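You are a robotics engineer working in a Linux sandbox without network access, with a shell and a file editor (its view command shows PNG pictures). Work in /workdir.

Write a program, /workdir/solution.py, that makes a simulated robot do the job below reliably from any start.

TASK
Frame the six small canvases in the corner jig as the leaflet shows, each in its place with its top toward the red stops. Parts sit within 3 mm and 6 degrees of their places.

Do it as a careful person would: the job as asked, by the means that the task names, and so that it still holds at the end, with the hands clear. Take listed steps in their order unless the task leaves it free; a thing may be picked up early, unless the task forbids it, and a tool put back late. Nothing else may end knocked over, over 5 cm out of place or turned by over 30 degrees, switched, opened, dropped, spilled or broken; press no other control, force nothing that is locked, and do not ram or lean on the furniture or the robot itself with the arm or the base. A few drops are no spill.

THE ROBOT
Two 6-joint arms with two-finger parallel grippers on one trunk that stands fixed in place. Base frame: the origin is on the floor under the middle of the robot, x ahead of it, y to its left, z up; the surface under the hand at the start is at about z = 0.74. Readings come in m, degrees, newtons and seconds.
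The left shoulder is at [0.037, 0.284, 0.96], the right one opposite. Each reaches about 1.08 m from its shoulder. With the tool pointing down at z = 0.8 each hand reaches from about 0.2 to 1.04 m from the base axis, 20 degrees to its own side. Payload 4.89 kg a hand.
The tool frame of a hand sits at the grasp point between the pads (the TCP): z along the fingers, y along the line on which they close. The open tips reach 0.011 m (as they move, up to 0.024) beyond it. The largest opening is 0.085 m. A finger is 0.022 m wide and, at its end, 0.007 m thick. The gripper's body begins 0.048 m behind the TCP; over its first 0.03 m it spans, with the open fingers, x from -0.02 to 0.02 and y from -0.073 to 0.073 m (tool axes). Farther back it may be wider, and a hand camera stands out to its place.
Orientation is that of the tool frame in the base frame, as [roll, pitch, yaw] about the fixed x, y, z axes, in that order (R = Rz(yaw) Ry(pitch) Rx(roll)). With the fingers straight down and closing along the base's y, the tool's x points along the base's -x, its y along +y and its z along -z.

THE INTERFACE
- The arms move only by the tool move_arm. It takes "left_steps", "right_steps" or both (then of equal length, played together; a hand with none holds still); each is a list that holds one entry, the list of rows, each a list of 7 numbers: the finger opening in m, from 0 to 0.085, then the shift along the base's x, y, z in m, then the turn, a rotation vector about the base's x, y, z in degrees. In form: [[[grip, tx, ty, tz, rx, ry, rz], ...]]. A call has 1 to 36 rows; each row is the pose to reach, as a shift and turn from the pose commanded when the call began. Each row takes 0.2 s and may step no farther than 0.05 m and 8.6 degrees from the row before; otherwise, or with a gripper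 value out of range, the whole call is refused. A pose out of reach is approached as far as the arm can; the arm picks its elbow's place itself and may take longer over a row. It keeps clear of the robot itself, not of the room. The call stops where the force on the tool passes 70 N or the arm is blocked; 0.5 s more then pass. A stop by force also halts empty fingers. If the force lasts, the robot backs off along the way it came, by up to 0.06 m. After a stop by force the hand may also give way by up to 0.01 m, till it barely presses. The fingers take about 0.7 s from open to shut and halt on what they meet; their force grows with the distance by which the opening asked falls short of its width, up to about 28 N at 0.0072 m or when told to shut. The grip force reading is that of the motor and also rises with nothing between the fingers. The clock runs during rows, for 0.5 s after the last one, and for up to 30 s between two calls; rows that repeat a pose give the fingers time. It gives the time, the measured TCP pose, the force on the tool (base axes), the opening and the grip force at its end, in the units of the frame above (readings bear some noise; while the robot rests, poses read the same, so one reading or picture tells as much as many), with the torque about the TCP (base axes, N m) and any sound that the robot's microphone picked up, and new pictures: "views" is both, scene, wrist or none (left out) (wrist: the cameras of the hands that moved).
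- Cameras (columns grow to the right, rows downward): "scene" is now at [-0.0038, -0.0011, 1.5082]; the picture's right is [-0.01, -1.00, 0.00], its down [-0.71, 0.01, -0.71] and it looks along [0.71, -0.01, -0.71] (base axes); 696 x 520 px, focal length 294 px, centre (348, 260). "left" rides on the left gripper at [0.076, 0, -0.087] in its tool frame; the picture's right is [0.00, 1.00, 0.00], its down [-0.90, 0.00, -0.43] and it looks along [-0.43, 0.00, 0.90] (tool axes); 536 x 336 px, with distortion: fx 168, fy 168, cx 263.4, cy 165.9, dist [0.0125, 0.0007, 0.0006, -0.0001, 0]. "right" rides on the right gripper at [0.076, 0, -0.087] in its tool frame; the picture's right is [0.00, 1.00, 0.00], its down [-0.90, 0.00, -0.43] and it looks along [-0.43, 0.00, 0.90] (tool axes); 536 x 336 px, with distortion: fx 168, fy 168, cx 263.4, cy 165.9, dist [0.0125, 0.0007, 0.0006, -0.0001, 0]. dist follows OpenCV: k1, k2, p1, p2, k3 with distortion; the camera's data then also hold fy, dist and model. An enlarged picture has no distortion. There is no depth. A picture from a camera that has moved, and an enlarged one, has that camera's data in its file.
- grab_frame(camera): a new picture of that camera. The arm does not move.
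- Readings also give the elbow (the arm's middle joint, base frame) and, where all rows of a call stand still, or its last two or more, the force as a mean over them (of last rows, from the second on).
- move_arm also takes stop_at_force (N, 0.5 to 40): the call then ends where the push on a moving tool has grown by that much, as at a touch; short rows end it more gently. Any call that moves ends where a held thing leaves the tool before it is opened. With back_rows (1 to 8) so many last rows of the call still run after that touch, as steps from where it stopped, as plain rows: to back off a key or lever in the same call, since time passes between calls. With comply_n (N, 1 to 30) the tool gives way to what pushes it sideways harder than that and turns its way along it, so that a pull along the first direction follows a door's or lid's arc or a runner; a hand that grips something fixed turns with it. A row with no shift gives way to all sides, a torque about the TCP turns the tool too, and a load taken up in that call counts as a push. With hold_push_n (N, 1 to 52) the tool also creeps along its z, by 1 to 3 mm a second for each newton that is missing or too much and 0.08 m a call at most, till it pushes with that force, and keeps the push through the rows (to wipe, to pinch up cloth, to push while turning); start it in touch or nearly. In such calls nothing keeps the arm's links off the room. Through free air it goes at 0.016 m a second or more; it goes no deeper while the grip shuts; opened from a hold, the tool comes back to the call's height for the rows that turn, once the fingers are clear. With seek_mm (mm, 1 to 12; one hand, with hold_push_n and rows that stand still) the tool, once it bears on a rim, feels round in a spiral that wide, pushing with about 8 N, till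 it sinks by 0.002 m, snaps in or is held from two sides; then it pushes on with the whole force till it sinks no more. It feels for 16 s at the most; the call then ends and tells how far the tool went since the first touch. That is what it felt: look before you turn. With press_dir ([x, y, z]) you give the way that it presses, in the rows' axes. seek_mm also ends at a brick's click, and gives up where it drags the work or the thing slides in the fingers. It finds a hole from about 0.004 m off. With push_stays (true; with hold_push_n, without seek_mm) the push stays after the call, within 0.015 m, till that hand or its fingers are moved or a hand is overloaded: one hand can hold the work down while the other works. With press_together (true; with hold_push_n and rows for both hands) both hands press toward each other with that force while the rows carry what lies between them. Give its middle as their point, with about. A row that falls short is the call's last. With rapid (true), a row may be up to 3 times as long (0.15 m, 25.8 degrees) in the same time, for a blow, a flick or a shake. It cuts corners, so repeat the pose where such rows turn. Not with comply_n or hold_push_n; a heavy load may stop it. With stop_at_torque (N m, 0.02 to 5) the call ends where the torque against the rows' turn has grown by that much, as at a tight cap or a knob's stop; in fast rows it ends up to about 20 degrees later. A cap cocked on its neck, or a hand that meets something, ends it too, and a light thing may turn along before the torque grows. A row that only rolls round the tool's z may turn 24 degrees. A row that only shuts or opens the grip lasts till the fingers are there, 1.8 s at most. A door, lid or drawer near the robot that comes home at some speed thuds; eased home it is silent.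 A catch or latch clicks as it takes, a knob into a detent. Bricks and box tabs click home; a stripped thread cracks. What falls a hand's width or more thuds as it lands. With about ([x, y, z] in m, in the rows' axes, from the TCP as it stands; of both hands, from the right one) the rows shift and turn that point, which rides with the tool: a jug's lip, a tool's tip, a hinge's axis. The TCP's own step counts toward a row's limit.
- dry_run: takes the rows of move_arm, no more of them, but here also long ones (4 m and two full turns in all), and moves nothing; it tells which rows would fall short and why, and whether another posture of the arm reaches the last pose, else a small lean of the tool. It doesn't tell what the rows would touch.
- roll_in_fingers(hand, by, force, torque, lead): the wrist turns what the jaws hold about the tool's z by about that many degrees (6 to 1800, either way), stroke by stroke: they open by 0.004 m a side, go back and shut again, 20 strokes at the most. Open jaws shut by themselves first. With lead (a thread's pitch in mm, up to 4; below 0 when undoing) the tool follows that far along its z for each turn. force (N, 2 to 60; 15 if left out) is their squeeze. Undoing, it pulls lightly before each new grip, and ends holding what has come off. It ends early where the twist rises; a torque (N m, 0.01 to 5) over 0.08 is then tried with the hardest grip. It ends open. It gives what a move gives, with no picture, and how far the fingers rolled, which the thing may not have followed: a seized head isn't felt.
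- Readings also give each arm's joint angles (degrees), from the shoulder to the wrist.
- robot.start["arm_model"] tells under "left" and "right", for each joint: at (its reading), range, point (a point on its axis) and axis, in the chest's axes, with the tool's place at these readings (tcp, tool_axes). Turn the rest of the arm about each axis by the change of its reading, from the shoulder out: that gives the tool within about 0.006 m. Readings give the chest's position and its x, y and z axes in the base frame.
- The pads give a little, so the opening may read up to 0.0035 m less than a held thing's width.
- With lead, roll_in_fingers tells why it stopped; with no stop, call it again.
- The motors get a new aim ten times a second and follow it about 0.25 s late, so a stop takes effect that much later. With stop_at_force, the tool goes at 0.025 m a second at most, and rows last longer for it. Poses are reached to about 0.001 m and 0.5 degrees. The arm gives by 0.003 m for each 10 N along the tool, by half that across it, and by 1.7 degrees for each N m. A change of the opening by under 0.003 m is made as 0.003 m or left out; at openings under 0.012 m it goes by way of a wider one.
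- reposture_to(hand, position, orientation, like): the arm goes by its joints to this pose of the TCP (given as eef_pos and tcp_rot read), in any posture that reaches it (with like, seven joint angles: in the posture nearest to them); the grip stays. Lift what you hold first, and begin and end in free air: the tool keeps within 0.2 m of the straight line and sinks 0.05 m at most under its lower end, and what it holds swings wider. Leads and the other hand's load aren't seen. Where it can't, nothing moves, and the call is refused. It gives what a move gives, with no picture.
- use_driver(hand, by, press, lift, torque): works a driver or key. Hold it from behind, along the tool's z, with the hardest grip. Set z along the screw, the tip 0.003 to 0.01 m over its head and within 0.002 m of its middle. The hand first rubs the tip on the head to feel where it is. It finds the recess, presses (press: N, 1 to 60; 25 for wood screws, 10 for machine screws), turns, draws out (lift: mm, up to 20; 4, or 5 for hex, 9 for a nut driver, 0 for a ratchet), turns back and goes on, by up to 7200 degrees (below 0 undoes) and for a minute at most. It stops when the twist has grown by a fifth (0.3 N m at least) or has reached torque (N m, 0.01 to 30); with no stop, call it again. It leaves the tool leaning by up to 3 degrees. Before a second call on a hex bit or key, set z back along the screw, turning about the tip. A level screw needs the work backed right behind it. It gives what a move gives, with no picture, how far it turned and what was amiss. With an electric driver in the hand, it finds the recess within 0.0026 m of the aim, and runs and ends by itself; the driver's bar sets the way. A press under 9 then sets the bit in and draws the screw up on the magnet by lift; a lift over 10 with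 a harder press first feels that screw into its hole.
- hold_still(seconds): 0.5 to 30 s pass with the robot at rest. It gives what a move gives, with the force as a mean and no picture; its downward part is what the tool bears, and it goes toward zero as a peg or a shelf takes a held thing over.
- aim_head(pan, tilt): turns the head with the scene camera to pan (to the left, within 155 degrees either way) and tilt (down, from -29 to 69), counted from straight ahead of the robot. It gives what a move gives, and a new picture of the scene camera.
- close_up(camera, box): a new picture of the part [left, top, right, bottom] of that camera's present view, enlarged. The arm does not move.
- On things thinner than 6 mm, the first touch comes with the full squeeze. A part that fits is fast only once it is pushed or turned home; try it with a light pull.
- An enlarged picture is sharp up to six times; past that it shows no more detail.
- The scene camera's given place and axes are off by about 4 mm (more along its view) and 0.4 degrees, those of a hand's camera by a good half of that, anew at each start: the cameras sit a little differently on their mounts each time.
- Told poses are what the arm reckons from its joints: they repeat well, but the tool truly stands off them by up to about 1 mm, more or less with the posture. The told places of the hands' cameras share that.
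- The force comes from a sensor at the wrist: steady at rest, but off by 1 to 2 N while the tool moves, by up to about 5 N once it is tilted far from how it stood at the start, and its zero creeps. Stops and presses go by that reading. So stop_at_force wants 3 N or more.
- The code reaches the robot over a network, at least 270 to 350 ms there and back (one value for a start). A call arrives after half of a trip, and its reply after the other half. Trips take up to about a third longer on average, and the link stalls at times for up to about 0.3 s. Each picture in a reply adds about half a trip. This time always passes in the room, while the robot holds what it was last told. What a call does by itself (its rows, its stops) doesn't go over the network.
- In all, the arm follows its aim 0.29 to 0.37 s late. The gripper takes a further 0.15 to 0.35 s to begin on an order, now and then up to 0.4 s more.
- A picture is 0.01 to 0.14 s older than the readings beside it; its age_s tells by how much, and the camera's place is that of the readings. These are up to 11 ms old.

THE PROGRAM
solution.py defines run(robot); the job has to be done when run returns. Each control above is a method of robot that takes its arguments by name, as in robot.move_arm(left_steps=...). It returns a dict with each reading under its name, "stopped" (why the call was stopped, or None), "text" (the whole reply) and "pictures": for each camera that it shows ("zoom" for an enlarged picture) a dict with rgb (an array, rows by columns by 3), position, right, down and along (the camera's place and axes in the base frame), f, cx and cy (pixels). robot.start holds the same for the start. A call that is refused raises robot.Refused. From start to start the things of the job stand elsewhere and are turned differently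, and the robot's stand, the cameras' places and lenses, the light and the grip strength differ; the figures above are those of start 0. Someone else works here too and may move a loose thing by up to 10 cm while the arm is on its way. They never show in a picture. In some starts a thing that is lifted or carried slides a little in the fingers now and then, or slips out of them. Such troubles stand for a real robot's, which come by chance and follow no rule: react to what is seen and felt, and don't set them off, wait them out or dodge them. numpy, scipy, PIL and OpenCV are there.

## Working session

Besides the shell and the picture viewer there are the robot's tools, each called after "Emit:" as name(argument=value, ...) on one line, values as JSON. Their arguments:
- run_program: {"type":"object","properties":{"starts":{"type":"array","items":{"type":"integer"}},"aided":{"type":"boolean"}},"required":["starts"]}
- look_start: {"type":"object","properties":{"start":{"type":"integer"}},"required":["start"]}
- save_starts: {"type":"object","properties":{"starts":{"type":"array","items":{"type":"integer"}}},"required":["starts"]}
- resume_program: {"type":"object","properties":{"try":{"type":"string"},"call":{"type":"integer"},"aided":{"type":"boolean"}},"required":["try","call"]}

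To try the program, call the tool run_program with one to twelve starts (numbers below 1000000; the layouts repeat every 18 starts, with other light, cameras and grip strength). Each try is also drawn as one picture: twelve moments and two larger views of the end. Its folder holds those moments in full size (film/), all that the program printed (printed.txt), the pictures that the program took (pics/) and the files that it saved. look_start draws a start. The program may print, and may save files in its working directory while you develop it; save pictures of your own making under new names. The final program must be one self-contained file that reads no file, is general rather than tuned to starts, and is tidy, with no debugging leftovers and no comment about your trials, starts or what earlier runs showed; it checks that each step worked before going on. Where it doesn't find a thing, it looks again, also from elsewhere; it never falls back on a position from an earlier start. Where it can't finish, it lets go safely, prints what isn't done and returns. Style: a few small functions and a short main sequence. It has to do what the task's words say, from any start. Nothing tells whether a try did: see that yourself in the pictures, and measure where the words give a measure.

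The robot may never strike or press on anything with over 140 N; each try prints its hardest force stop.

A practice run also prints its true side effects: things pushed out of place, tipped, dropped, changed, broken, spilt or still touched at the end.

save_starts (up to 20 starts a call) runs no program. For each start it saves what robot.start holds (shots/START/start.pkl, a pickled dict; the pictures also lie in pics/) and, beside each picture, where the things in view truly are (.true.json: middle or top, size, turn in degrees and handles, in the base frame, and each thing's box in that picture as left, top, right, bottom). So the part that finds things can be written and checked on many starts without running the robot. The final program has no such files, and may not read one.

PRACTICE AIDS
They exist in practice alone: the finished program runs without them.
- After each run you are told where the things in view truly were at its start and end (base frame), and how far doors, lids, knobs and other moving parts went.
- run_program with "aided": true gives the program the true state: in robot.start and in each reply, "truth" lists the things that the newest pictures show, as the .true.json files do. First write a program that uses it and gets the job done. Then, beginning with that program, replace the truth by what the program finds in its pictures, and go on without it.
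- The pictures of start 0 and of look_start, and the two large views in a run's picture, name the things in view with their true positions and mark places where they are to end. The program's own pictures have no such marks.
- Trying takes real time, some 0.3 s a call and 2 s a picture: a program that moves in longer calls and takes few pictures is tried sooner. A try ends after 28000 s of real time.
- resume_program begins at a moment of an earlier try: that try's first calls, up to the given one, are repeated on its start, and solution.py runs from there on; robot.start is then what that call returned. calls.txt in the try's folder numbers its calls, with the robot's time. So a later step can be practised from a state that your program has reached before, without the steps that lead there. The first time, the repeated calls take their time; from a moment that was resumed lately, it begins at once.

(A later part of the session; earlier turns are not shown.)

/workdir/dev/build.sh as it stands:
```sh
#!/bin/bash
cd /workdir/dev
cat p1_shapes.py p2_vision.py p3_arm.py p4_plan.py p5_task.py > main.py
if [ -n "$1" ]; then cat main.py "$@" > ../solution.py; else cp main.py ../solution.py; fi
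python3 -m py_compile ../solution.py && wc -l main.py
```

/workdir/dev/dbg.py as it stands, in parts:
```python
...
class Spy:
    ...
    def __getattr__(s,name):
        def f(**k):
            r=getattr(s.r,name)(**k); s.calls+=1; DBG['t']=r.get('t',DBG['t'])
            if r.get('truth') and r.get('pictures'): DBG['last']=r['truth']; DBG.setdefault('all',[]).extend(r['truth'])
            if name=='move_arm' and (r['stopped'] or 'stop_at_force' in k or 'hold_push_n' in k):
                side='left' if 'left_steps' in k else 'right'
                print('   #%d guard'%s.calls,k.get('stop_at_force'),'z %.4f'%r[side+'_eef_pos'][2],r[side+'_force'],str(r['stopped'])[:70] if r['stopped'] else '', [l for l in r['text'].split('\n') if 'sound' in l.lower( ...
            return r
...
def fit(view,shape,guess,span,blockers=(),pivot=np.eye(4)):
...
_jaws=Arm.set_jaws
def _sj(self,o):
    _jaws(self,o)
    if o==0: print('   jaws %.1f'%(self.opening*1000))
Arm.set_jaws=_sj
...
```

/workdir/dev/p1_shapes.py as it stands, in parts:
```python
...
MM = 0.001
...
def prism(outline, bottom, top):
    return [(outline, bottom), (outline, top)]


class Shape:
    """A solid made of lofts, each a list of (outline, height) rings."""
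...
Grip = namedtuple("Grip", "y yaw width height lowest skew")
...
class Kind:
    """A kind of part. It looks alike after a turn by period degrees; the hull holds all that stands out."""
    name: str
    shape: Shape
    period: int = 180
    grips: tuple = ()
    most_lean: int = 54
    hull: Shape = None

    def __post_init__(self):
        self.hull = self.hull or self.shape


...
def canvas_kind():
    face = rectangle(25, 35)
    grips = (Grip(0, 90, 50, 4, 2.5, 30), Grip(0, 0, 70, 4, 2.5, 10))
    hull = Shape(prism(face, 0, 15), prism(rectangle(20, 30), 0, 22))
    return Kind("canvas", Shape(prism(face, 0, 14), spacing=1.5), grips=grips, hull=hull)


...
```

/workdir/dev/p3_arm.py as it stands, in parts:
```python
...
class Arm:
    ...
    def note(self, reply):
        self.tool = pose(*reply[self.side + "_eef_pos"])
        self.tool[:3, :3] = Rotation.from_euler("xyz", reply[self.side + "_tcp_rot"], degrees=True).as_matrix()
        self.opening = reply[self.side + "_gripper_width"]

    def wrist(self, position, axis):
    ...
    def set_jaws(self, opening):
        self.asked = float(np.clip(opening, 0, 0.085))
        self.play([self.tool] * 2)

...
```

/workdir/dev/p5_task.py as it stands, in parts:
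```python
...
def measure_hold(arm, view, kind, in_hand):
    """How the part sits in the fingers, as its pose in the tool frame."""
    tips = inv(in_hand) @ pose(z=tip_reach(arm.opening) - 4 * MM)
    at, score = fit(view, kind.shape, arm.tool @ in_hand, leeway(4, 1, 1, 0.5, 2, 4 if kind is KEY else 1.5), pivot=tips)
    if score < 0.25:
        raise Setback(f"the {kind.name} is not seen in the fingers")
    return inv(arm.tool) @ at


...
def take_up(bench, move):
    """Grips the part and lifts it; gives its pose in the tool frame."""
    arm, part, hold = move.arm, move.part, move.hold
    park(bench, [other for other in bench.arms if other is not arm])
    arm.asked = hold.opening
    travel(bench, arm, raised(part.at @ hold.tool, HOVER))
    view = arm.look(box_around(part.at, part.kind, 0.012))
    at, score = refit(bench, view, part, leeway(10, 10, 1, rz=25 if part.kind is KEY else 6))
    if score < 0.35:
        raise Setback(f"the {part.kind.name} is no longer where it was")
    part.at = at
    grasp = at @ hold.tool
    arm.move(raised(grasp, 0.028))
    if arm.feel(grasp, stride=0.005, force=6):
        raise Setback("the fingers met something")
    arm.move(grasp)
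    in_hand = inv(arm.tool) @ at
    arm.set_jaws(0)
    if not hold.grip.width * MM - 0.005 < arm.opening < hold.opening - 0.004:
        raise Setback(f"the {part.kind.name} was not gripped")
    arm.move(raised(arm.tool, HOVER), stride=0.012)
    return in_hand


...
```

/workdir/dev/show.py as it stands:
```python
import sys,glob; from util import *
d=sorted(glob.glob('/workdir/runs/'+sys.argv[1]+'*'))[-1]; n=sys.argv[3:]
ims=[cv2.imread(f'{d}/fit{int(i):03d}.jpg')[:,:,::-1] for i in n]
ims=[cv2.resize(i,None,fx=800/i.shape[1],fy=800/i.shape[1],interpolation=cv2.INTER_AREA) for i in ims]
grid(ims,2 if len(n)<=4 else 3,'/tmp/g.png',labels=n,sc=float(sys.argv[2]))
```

```bash
cd /workdir/runs/011_start0; grep -v '^     ' printed.txt | sed -n '/t[0-9]* #.*lean -/,$p' | cut -c1-190 | grep -v "guard [68] .*\]  *$" | head -90; grep -c SETB printed.txt
```

```text
t280 #145 bow tie key right from [0.995, -0.438] w 13.6 lean -12 skew 0 to [0.037, -0.186] STAGE
   fit46 take_up 0.73 [1.1 1.1 0.0|0.0 0.0 -0.1] f785
   jaws 13.7
   #156 guard 4 z 0.7687 [0.4, -0.1, 1.6] stopped in row 5 (right hand): the force on the tool changed by as muc 
   fit47 set_down 0.74 [-0.2 -1.3 0.4|0.0 0.0 0.3] f697
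t309 #159 bow tie key right from [0.804, -0.288] w 13.6 lean 0 skew 0 to [0.071, 0.087] 
   fit48 take_up 0.69 [-0.1 -0.0 0.2|0.0 0.0 0.1] f845
   jaws 13.2
   fit49 measure_hold 0.71 [0.3 -0.5 0.3|-0.3 0.3 0.3] f420
   fit50 measure_seat 0.62 [-1.5 1.5 -0.1|0.0 0.0 0.1] f420
   fit51 measure_seat 0.73 [0.3 -0.4 0.1|0.0 0.0 -0.2] f420
   fit52 measure_hold 0.66 [0.4 -0.4 0.2|-0.2 -0.5 0.1] f754
   #173 guard 12 z 0.7822 [0.4, -0.5, 0.7]  
   fit53 put_in 0.76 [-0.3 -0.7 -0.2|0.5 0.7 0.0] f832
t334 #176 batten left from [0.694, 0.383] w 49.4 lean 0 skew 0 to [-0.042, 0.0] 
   fit54 take_up 0.66 [-1.7 -0.7 -0.1|0.0 0.0 -0.2] f217
   jaws 49.2
   fit55 measure_hold 0.58 [-0.4 0.6 -0.8|0.2 -0.1 -0.1] f184
   fit56 measure_seat 0.64 [-0.3 -1.2 -0.1|0.0 0.0 -0.5] f184
   fit57 measure_seat 0.79 [0.0 0.9 0.0|0.0 0.0 -0.0] f184
   fit58 measure_hold 0.62 [-0.3 0.3 0.4|0.2 0.0 -0.0] f181
   #191 guard 12 z 0.7818 [-0.4, 1.5, 3.5]  
   fit59 put_in 0.62 [0.2 -1.1 -0.6|0.2 -0.2 0.0] f215
t368 #194 batten right from [0.719, -0.461] w 29.4 lean 9 skew 0 to [-0.044, -0.325] STAGE
   fit60 take_up 0.75 [-1.2 -2.4 0.1|0.0 0.0 0.1] f332
   jaws 29.3
   #205 guard 4 z 0.7748 [1.0, -0.3, 2.4] stopped in row 5 (right hand): the force on the tool changed by as muc 
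   fit61 set_down 0.75 [-0.1 0.1 1.2|0.0 0.0 0.3] f319
t396 #208 batten right from [0.723, -0.429] w 49.4 lean 0 skew 0 to [0.042, 0.0] 
   fit62 take_up 0.73 [0.2 1.7 -0.0|0.0 0.0 0.1] f213
   jaws 49.2
   fit63 measure_hold 0.72 [-1.8 -0.5 -0.1|0.2 -0.1 0.1] f184
   fit64 measure_seat 0.72 [-0.5 -0.7 -0.0|0.0 0.0 -0.0] f184
   fit65 measure_seat 0.64 [-1.0 2.5 -0.3|0.0 0.0 -0.2] f184
   fit66 measure_hold 0.71 [0.1 0.3 -0.1|0.1 -0.1 -0.0] f181
   #222 guard 12 z 0.7831 [-2.3, -1.4, 7.8]  
   fit67 put_in 0.76 [0.1 0.1 0.9|0.1 -0.0 -0.1] f209
t426 #225 zebra right from [0.882, -0.334] w 50 lean 0 skew 0 to [0.042, 0.0] 
   fit68 take_up 0.88 [0.8 0.2 -1.3|0.0 0.0 0.3] f507
   jaws 45.1
   fit69 measure_hold 0.73 [2.0 -0.1 -0.6|1.8 -0.0 0.2] f223
   fit70 measure_seat 0.71 [2.0 -0.0 0.3|0.0 0.0 -0.1] f223
   fit71 measure_hold 0.67 [-0.0 0.1 0.4|0.4 -0.1 0.1] f440
   #239 guard 12 z 0.7977 [0.6, 0.0, 2.0] stopped in row 8 (right hand): the force on the tool changed by as muc 
   fit72 put_in 0.70 [-0.1 -0.6 -1.0|1.8 0.2 0.5] f526
t455 #242 ladybird left from [0.975, 0.236] w 70 lean -6 skew 0 to [0.019, 0.214] STAGE
   fit73 take_up 0.73 [1.3 -1.4 -0.8|0.0 0.0 -0.6] f587
   jaws 60.7
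   SETBACK the canvas was not gripped
t481 #255 ladybird left from [0.975, 0.236] w 70 lean -6 skew 0 to [0.019, 0.214] STAGE
   fit74 take_up 0.73 [1.3 -1.2 -0.6|0.0 0.0 -0.6] f593
   jaws 60.7
   SETBACK the canvas was not gripped
t505 #267 ladybird left from [0.975, 0.236] w 70 lean -6 skew 0 to [0.019, 0.214] STAGE
   fit75 take_up 0.73 [1.3 -1.4 -0.7|0.0 0.0 -0.6] f587
   jaws 60.7
   SETBACK the canvas was not gripped
t528 #279 ladybird left from [0.975, 0.236] w 70 lean -6 skew 0 to [0.019, 0.214] STAGE
   fit76 take_up 0.74 [1.4 -1.2 -0.8|0.0 0.0 -0.6] f587
   jaws 60.7
   SETBACK the canvas was not gripped
t551 #291 ladybird left from [0.975, 0.236] w 70 lean -6 skew 0 to [0.019, 0.214] STAGE
   fit77 take_up 0.75 [1.3 -1.1 -0.9|0.0 0.0 -0.6] f587
   jaws 60.7
   SETBACK the canvas was not gripped
t575 #303 ladybird left from [0.976, 0.236] w 70 lean -6 skew 0 to [0.019, 0.214] STAGE
   fit78 take_up 0.75 [1.0 -1.3 -0.5|0.0 0.0 -0.6] f587
   jaws 60.7
   SETBACK the canvas was not gripped
Traceback (most recent call last):
  File "solution.py", line 971, in run
    in_hand = take_up(bench, move)
  File "solution.py", line 907, in take_up
    raise Setback(f"the {part.kind.name} was not gripped")
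<run_path>.Setback: the canvas was not gripped
JIG [0.7654, -0.1035, 0.7494] 0.23
7
```

```bash
cd /workdir/dev; python3 show.py 011 1 68 71 72 73
```

```text
(no output)
```

View /tmp/g.png

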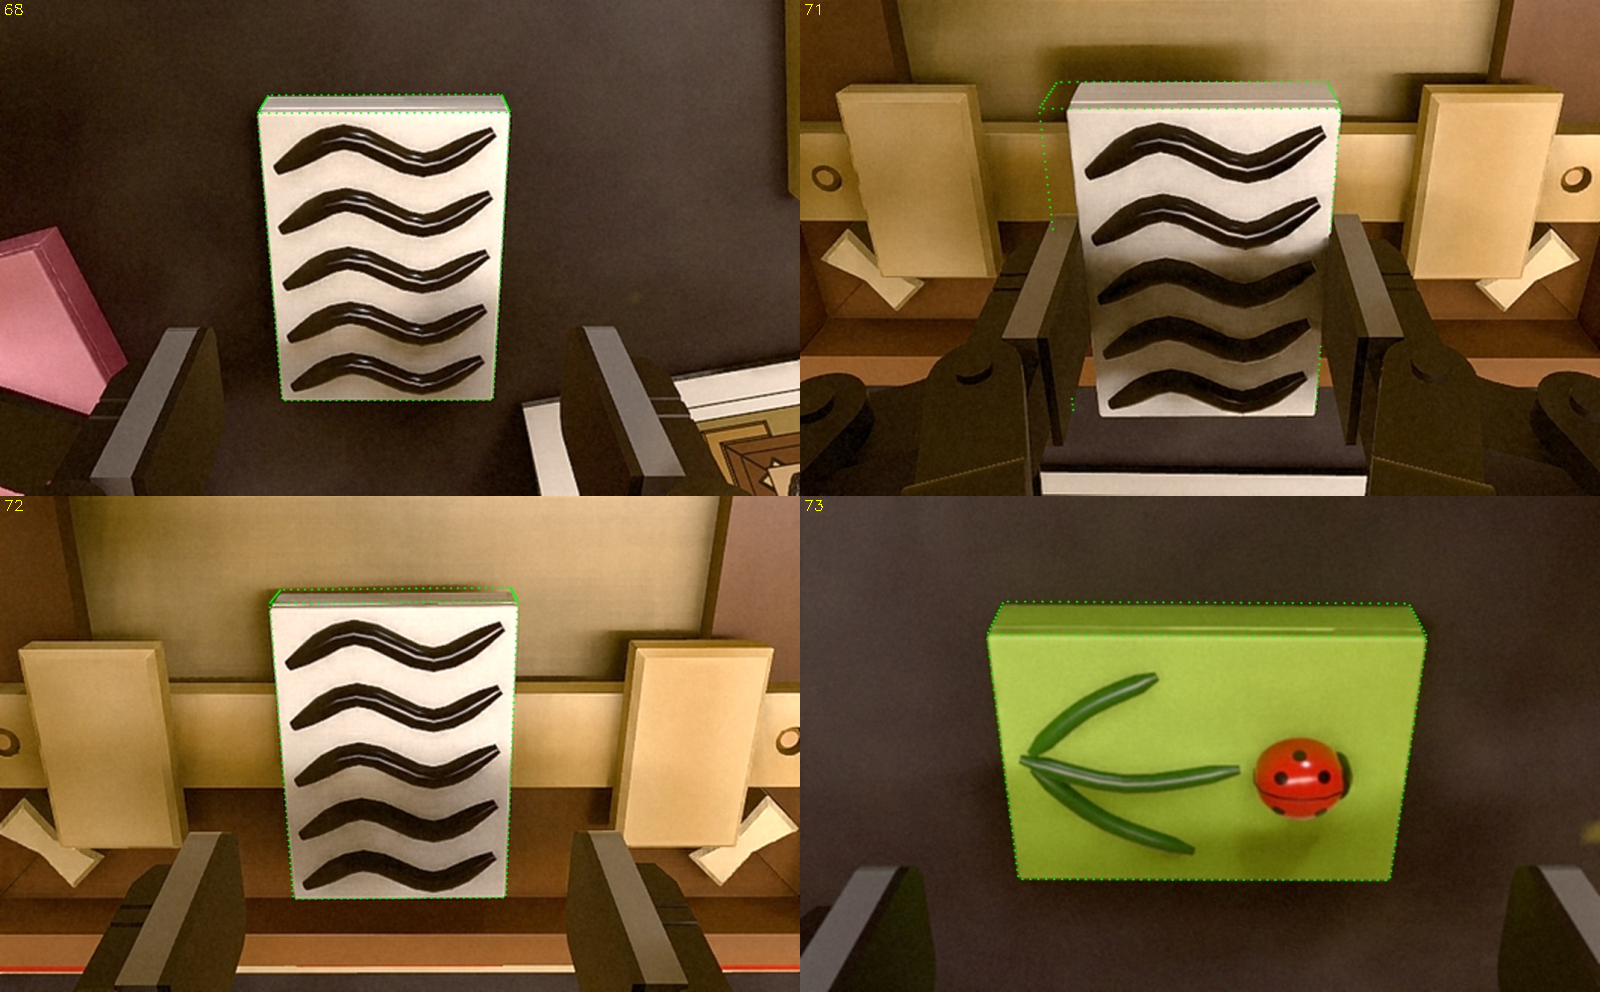

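```bash
cd /workdir/dev
python3 - <<'EOF'
s=open('p1_shapes.py').read()
s=s.replace('''    """A kind of part. It looks alike after a turn by period degrees; the hull holds all that stands out."""''','''    """A kind of part. It looks alike after a turn by period degrees. The hull holds all that stands
    out, gripped is its shape between the jaws, and these close by squeeze (mm) beyond its width."""''')
s=s.replace('''    hull: Shape = None

    def __post_init__(self):
        self.hull = self.hull or self.shape
''','''    squeeze: float = 8
    hull: Shape = None
    gripped: Shape = None

    def __post_init__(self):
        self.hull, self.gripped = self.hull or self.shape, self.gripped or self.shape
''')
s=s.replace("Grip(0, 0, 70, 4, 2.5, 10)","Grip(0, 0, 70, None, 2.5, 10)")
s=s.replace('''spacing=1.5), grips=grips, hull=hull)''','''spacing=1.5), grips=grips, squeeze=1.2, hull=hull,
                gripped=Shape(prism(face - np.sign(face) * [0.5, 0], 0, 14), spacing=1.5))''')
open('p1_shapes.py','w').write(s)
s=open('p5_task.py').read()
s=s.replace("    arm.set_jaws(0)\n","    arm.set_jaws((hold.grip.width - part.kind.squeeze * (1 if hold.seats else 2.5)) * MM)\n")
s=s.replace("fit(view, kind.shape, arm.tool @ in_hand","fit(view, kind.gripped, arm.tool @ in_hand")
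open('p5_task.py','w').write(s)
s=open('p3_arm.py').read()
s=s.replace("self.asked = float(np.clip(opening, 0, 0.085))","self.asked = min(opening, 0.085) if opening > 0.012 else 0.0")
s=s.replace('''        self.opening = reply[self.side + "_gripper_width"]
''','''        self.opening, self.squeeze = reply[self.side + "_gripper_width"], reply[self.side + "_grip_force"]
''')
open('p3_arm.py','w').write(s)
s=open('dbg.py').read()
s=s.replace("""    _jaws(self,o)
    if o==0: print('   jaws %.1f'%(self.opening*1000))""","""    was=self.opening; _jaws(self,o)
    if o<was: print('   jaws %.1f asked %.1f F %.1f'%(self.opening*1000,self.asked*1000,self.squeeze))""")
s=s.replace("str(r['stopped'])[:70]","str(r['stopped']).split(':',1)[-1][:32]")
open('dbg.py','w').write(s)
EOF
./build.sh dbg.py
cat > summ.py <<'EOF'
import sys,glob,re
for d in sorted(glob.glob('/workdir/runs/'+sys.argv[1]+'*')):
    L=open(d+'/printed.txt').read().split('\n'); print('==',d.split('/')[-1]); cur=''
    for i,l in enumerate(L):
        if re.match(r't\d+ #',l): cur=l
        elif 'SETBACK' in l: print(' ',cur[:110],'|',L[i-1].strip()[:70],'|',l.strip()[:110])
        elif l.strip() and not l.startswith('   '): print('  >',l[:200])
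EOF
```

```text
982 main.py
```

Emit:
run_program(starts=[0,5,9], aided=true)

```text
start 0: the program ran to its end; ended at 702 s after 375 calls; force stops 0; side effects: none; picture: runs/012_start0/film.png
truly, at the start (base frame, m): long frame bar middle [0.71, 0.083, 0.752], turned 7.0 degrees; short frame bar middle [0.673, 0.181, 0.752], turned 174.0 degrees; long frame bar middle [0.689, -0.301, 0.752], turned 0.0 degrees; short frame bar middle [0.681, -0.373, 0.752], turned 176.0 degrees; bow tie key middle [0.615, -0.209, 0.747], turned 29.0 degrees; bow tie key middle [0.993, -0.44, 0.747], turned -18.0 degrees; bow tie key middle [0.823, 0.147, 0.747], turned -176.0 degrees; bow tie key middle [0.88, 0.119, 0.747], turned -103.0 degrees; mounting batten middle [0.696, 0.382, 0.748], turned 143.0 degrees; mounting batten middle [0.717, -0.462, 0.748], turned 11.0 degrees; dandelion canvas middle [0.946, -0.51, 0.751], turned -99.0 degrees; zebra canvas middle [0.881, -0.336, 0.748], turned -103.0 degrees; ladybird canvas middle [0.976, 0.234, 0.751], turned -10.0 degrees; leopard canvas middle [0.939, 0.361, 0.748], turned 149.0 degrees; ginkgo canvas middle [0.895, -0.432, 0.748], turned -87.0 degrees; knot canvas middle [0.867, 0.262, 0.75], turned 72.0 degrees
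truly, at the end (base frame, m): long frame bar middle [0.686, -0.105, 0.761], turned -90.0 degrees; short frame bar middle [0.765, -0.2, 0.761], turned 0.0 degrees; long frame bar middle [0.844, -0.105, 0.761], turned 90.0 degrees; short frame bar middle [0.765, -0.01, 0.761], turned 180.0 degrees; bow tie key middle [0.836, -0.192, 0.756], turned 45.0 degrees; bow tie key middle [0.836, -0.018, 0.756], turned -45.0 degrees; bow tie key middle [0.694, -0.192, 0.756], turned 135.0 degrees; bow tie key middle [0.694, -0.018, 0.756], turned -135.0 degrees; mounting batten middle [0.724, -0.104, 0.765], turned 90.0 degrees; mounting batten middle [0.807, -0.104, 0.765], turned 90.0 degrees; dandelion canvas middle [0.806, -0.038, 0.776], turned -89.0 degrees; zebra canvas middle [0.807, -0.104, 0.773], turned -90.0 degrees; ladybird canvas middle [0.807, -0.17, 0.776], turned -90.0 degrees; leopard canvas middle [0.723, -0.038, 0.773], turned -90.0 degrees; ginkgo canvas middle [0.723, -0.105, 0.773], turned -90.0 degrees; knot canvas middle [0.724, -0.17, 0.775], turned -90.0 degrees
                                                                                                                                                                                                                                                                                                                                                                                                                                                                                                                                                                                                                                                                                                                                                                                                                                                                                                                                                                                                                                                                                                                                                                                                                                                                                                                                                   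                                                                                                                                                                                                                                                                                                                                                                                                                                                                                                                                                                                                                                                                                                                                                                                                                                                                                                                                                                                                                                                                                                                                                                                                                                               .

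start 5: the program ran to its end; ended at 733 s after 397 calls; force stops 0; side effects: none; picture: runs/012_start5/film.png
truly, at the start (base frame, m): long frame bar middle [0.697, 0.039, 0.752], turned 8.0 degrees; short frame bar middle [0.804, 0.159, 0.752], turned 6.0 degrees; long frame bar middle [0.711, -0.353, 0.752], turned -2.0 degrees; short frame bar middle [0.73, -0.417, 0.752], turned 0.0 degrees; bow tie key middle [0.649, -0.592, 0.747], turned -59.0 degrees; bow tie key middle [0.742, -0.578, 0.747], turned -160.0 degrees; bow tie key middle [0.966, 0.124, 0.747], turned 45.0 degrees; bow tie key middle [0.815, 0.228, 0.747], turned -13.0 degrees; mounting batten middle [0.728, 0.376, 0.748], turned 9.0 degrees; mounting batten middle [0.741, -0.517, 0.748], turned 3.0 degrees; dandelion canvas middle [1.028, -0.512, 0.751], turned 179.0 degrees; zebra canvas middle [0.938, -0.415, 0.748], turned -84.0 degrees; ladybird canvas middle [0.638, 0.148, 0.751], turned -123.0 degrees; leopard canvas middle [0.898, 0.293, 0.748], turned -32.0 degrees; ginkgo canvas middle [0.905, -0.537, 0.748], turned -60.0 degrees; knot canvas middle [0.888, 0.068, 0.75], turned -70.0 degrees
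truly, at the end (base frame, m): long frame bar middle [0.686, -0.156, 0.761], turned -90.0 degrees; short frame bar middle [0.765, -0.06, 0.761], turned -180.0 degrees; long frame bar middle [0.844, -0.155, 0.761], turned 90.0 degrees; short frame bar middle [0.765, -0.25, 0.761], turned 0.0 degrees; bow tie key middle [0.694, -0.242, 0.76], turned -45.0 degrees; bow tie key middle [0.836, -0.242, 0.756], turned -135.0 degrees; bow tie key middle [0.836, -0.068, 0.756], turned -45.0 degrees; bow tie key middle [0.694, -0.069, 0.756], turned 45.0 degrees; mounting batten middle [0.723, -0.156, 0.765], turned -90.0 degrees; mounting batten middle [0.807, -0.156, 0.765], turned 90.0 degrees; dandelion canvas middle [0.807, -0.09, 0.776], turned -90.0 degrees; zebra canvas middle [0.808, -0.155, 0.773], turned -90.0 degrees; ladybird canvas middle [0.807, -0.222, 0.776], turned -90.0 degrees; leopard canvas middle [0.724, -0.09, 0.773], turned -90.0 degrees; ginkgo canvas middle [0.723, -0.156, 0.773], turned -90.0 degrees; knot canvas middle [0.724, -0.222, 0.776], turned -90.0 degrees
                                                                                                                                                                                                                                                                                                                                                                                                                                                                                                                                                                                                                                                                                                                                                                                                                                                                                                                                                                                                                                                                                                                                                                                                                                                                                                                                                 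                                                                                                                                                                                                                                                                                                                                                                                                                                                                                                                                                                                                                                                                                                                                                                                                                                                                                                                                                                                                                                                                                                                                                                                                                                                 .

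start 9: the program ran to its end; ended at 712 s after 374 calls; force stops 0; side effects: none; picture: runs/012_start9/film.png
truly, at the start (base frame, m): long frame bar middle [0.7, 0.09, 0.752], turned -4.0 degrees; short frame bar middle [0.69, 0.161, 0.752], turned -1.0 degrees; long frame bar middle [0.693, -0.304, 0.752], turned 2.0 degrees; short frame bar middle [0.72, -0.379, 0.752], turned -2.0 degrees; bow tie key middle [0.688, -0.522, 0.747], turned 112.0 degrees; bow tie key middle [0.799, -0.546, 0.747], turned 157.0 degrees; bow tie key middle [0.854, 0.345, 0.747], turned -66.0 degrees; bow tie key middle [0.603, 0.361, 0.747], turned 174.0 degrees; mounting batten middle [0.71, 0.245, 0.748], turned -2.0 degrees; mounting batten middle [0.713, -0.463, 0.748], turned -2.0 degrees; dandelion canvas middle [1.046, -0.507, 0.751], turned -89.0 degrees; zebra canvas middle [0.878, -0.502, 0.748], turned -144.0 degrees; ladybird canvas middle [1.012, 0.209, 0.751], turned -86.0 degrees; leopard canvas middle [0.711, 0.353, 0.748], turned -68.0 degrees; ginkgo canvas middle [0.881, -0.318, 0.748], turned 12.0 degrees; knot canvas middle [0.874, 0.083, 0.75], turned -8.0 degrees
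truly, at the end (base frame, m): long frame bar middle [0.686, -0.105, 0.761], turned -90.0 degrees; short frame bar middle [0.764, -0.01, 0.761], turned 180.0 degrees; long frame bar middle [0.844, -0.105, 0.761], turned 90.0 degrees; short frame bar middle [0.764, -0.2, 0.761], turned 0.0 degrees; bow tie key middle [0.836, -0.192, 0.756], turned -136.0 degrees; bow tie key middle [0.694, -0.018, 0.756], turned -135.0 degrees; bow tie key middle [0.836, -0.018, 0.756], turned -43.0 degrees; bow tie key middle [0.694, -0.192, 0.756], turned 134.0 degrees; mounting batten middle [0.722, -0.105, 0.765], turned -90.0 degrees; mounting batten middle [0.806, -0.105, 0.765], turned 90.0 degrees; dandelion canvas middle [0.806, -0.04, 0.776], turned -90.0 degrees; zebra canvas middle [0.806, -0.105, 0.773], turned -90.0 degrees; ladybird canvas middle [0.805, -0.171, 0.776], turned -91.0 degrees; leopard canvas middle [0.722, -0.039, 0.773], turned -90.0 degrees; ginkgo canvas middle [0.722, -0.105, 0.773], turned -90.0 degrees; knot canvas middle [0.722, -0.171, 0.775], turned -90.0 degrees
                                                                                                                                                                                                                                                                                                                                                                                                                                                                                                                                                                                                                                                                                                                                                                                                                                                                                                                                                                                                                                                                                                                                                                                                                                                                                                                                               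                                                                                                                                                                                                                                                                                                                                                                                                                                                                                                                                                                                                                                                                                                                                                                                                                                                                                                                                                                                                                                                                                                                                                                                                                                                   .
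```

```bash
cd /workdir/dev; ls; cat build.sh; wc -l p*.py dbg.py
```

```text
base0.py
build.sh
data.py
dbg.py
fit0.py
g.png
g2.png
grid.py
m0.png
m1.png
main.py
meas1.py
meas2.py
meas3.py
meas4.py
meas5.py
mont.py
p1_shapes.py
p2_vision.py
p3_arm.py
p4_plan.py
p5_task.py
prm.pkl
prm2.pkl
show.py
summ.py
t_plan.py
t_survey.py
tr.py
util.py
x1.py
#!/bin/bash
cd /workdir/dev
cat p1_shapes.py p2_vision.py p3_arm.py p4_plan.py p5_task.py > main.py
if [ -n "$1" ]; then cat main.py "$@" > ../solution.py; else cp main.py ../solution.py; fi
python3 -m py_compile ../solution.py && wc -l main.py
  270 p1_shapes.py
  217 p2_vision.py
  124 p3_arm.py
  183 p4_plan.py
  188 p5_task.py
   67 dbg.py
 1049 total
```

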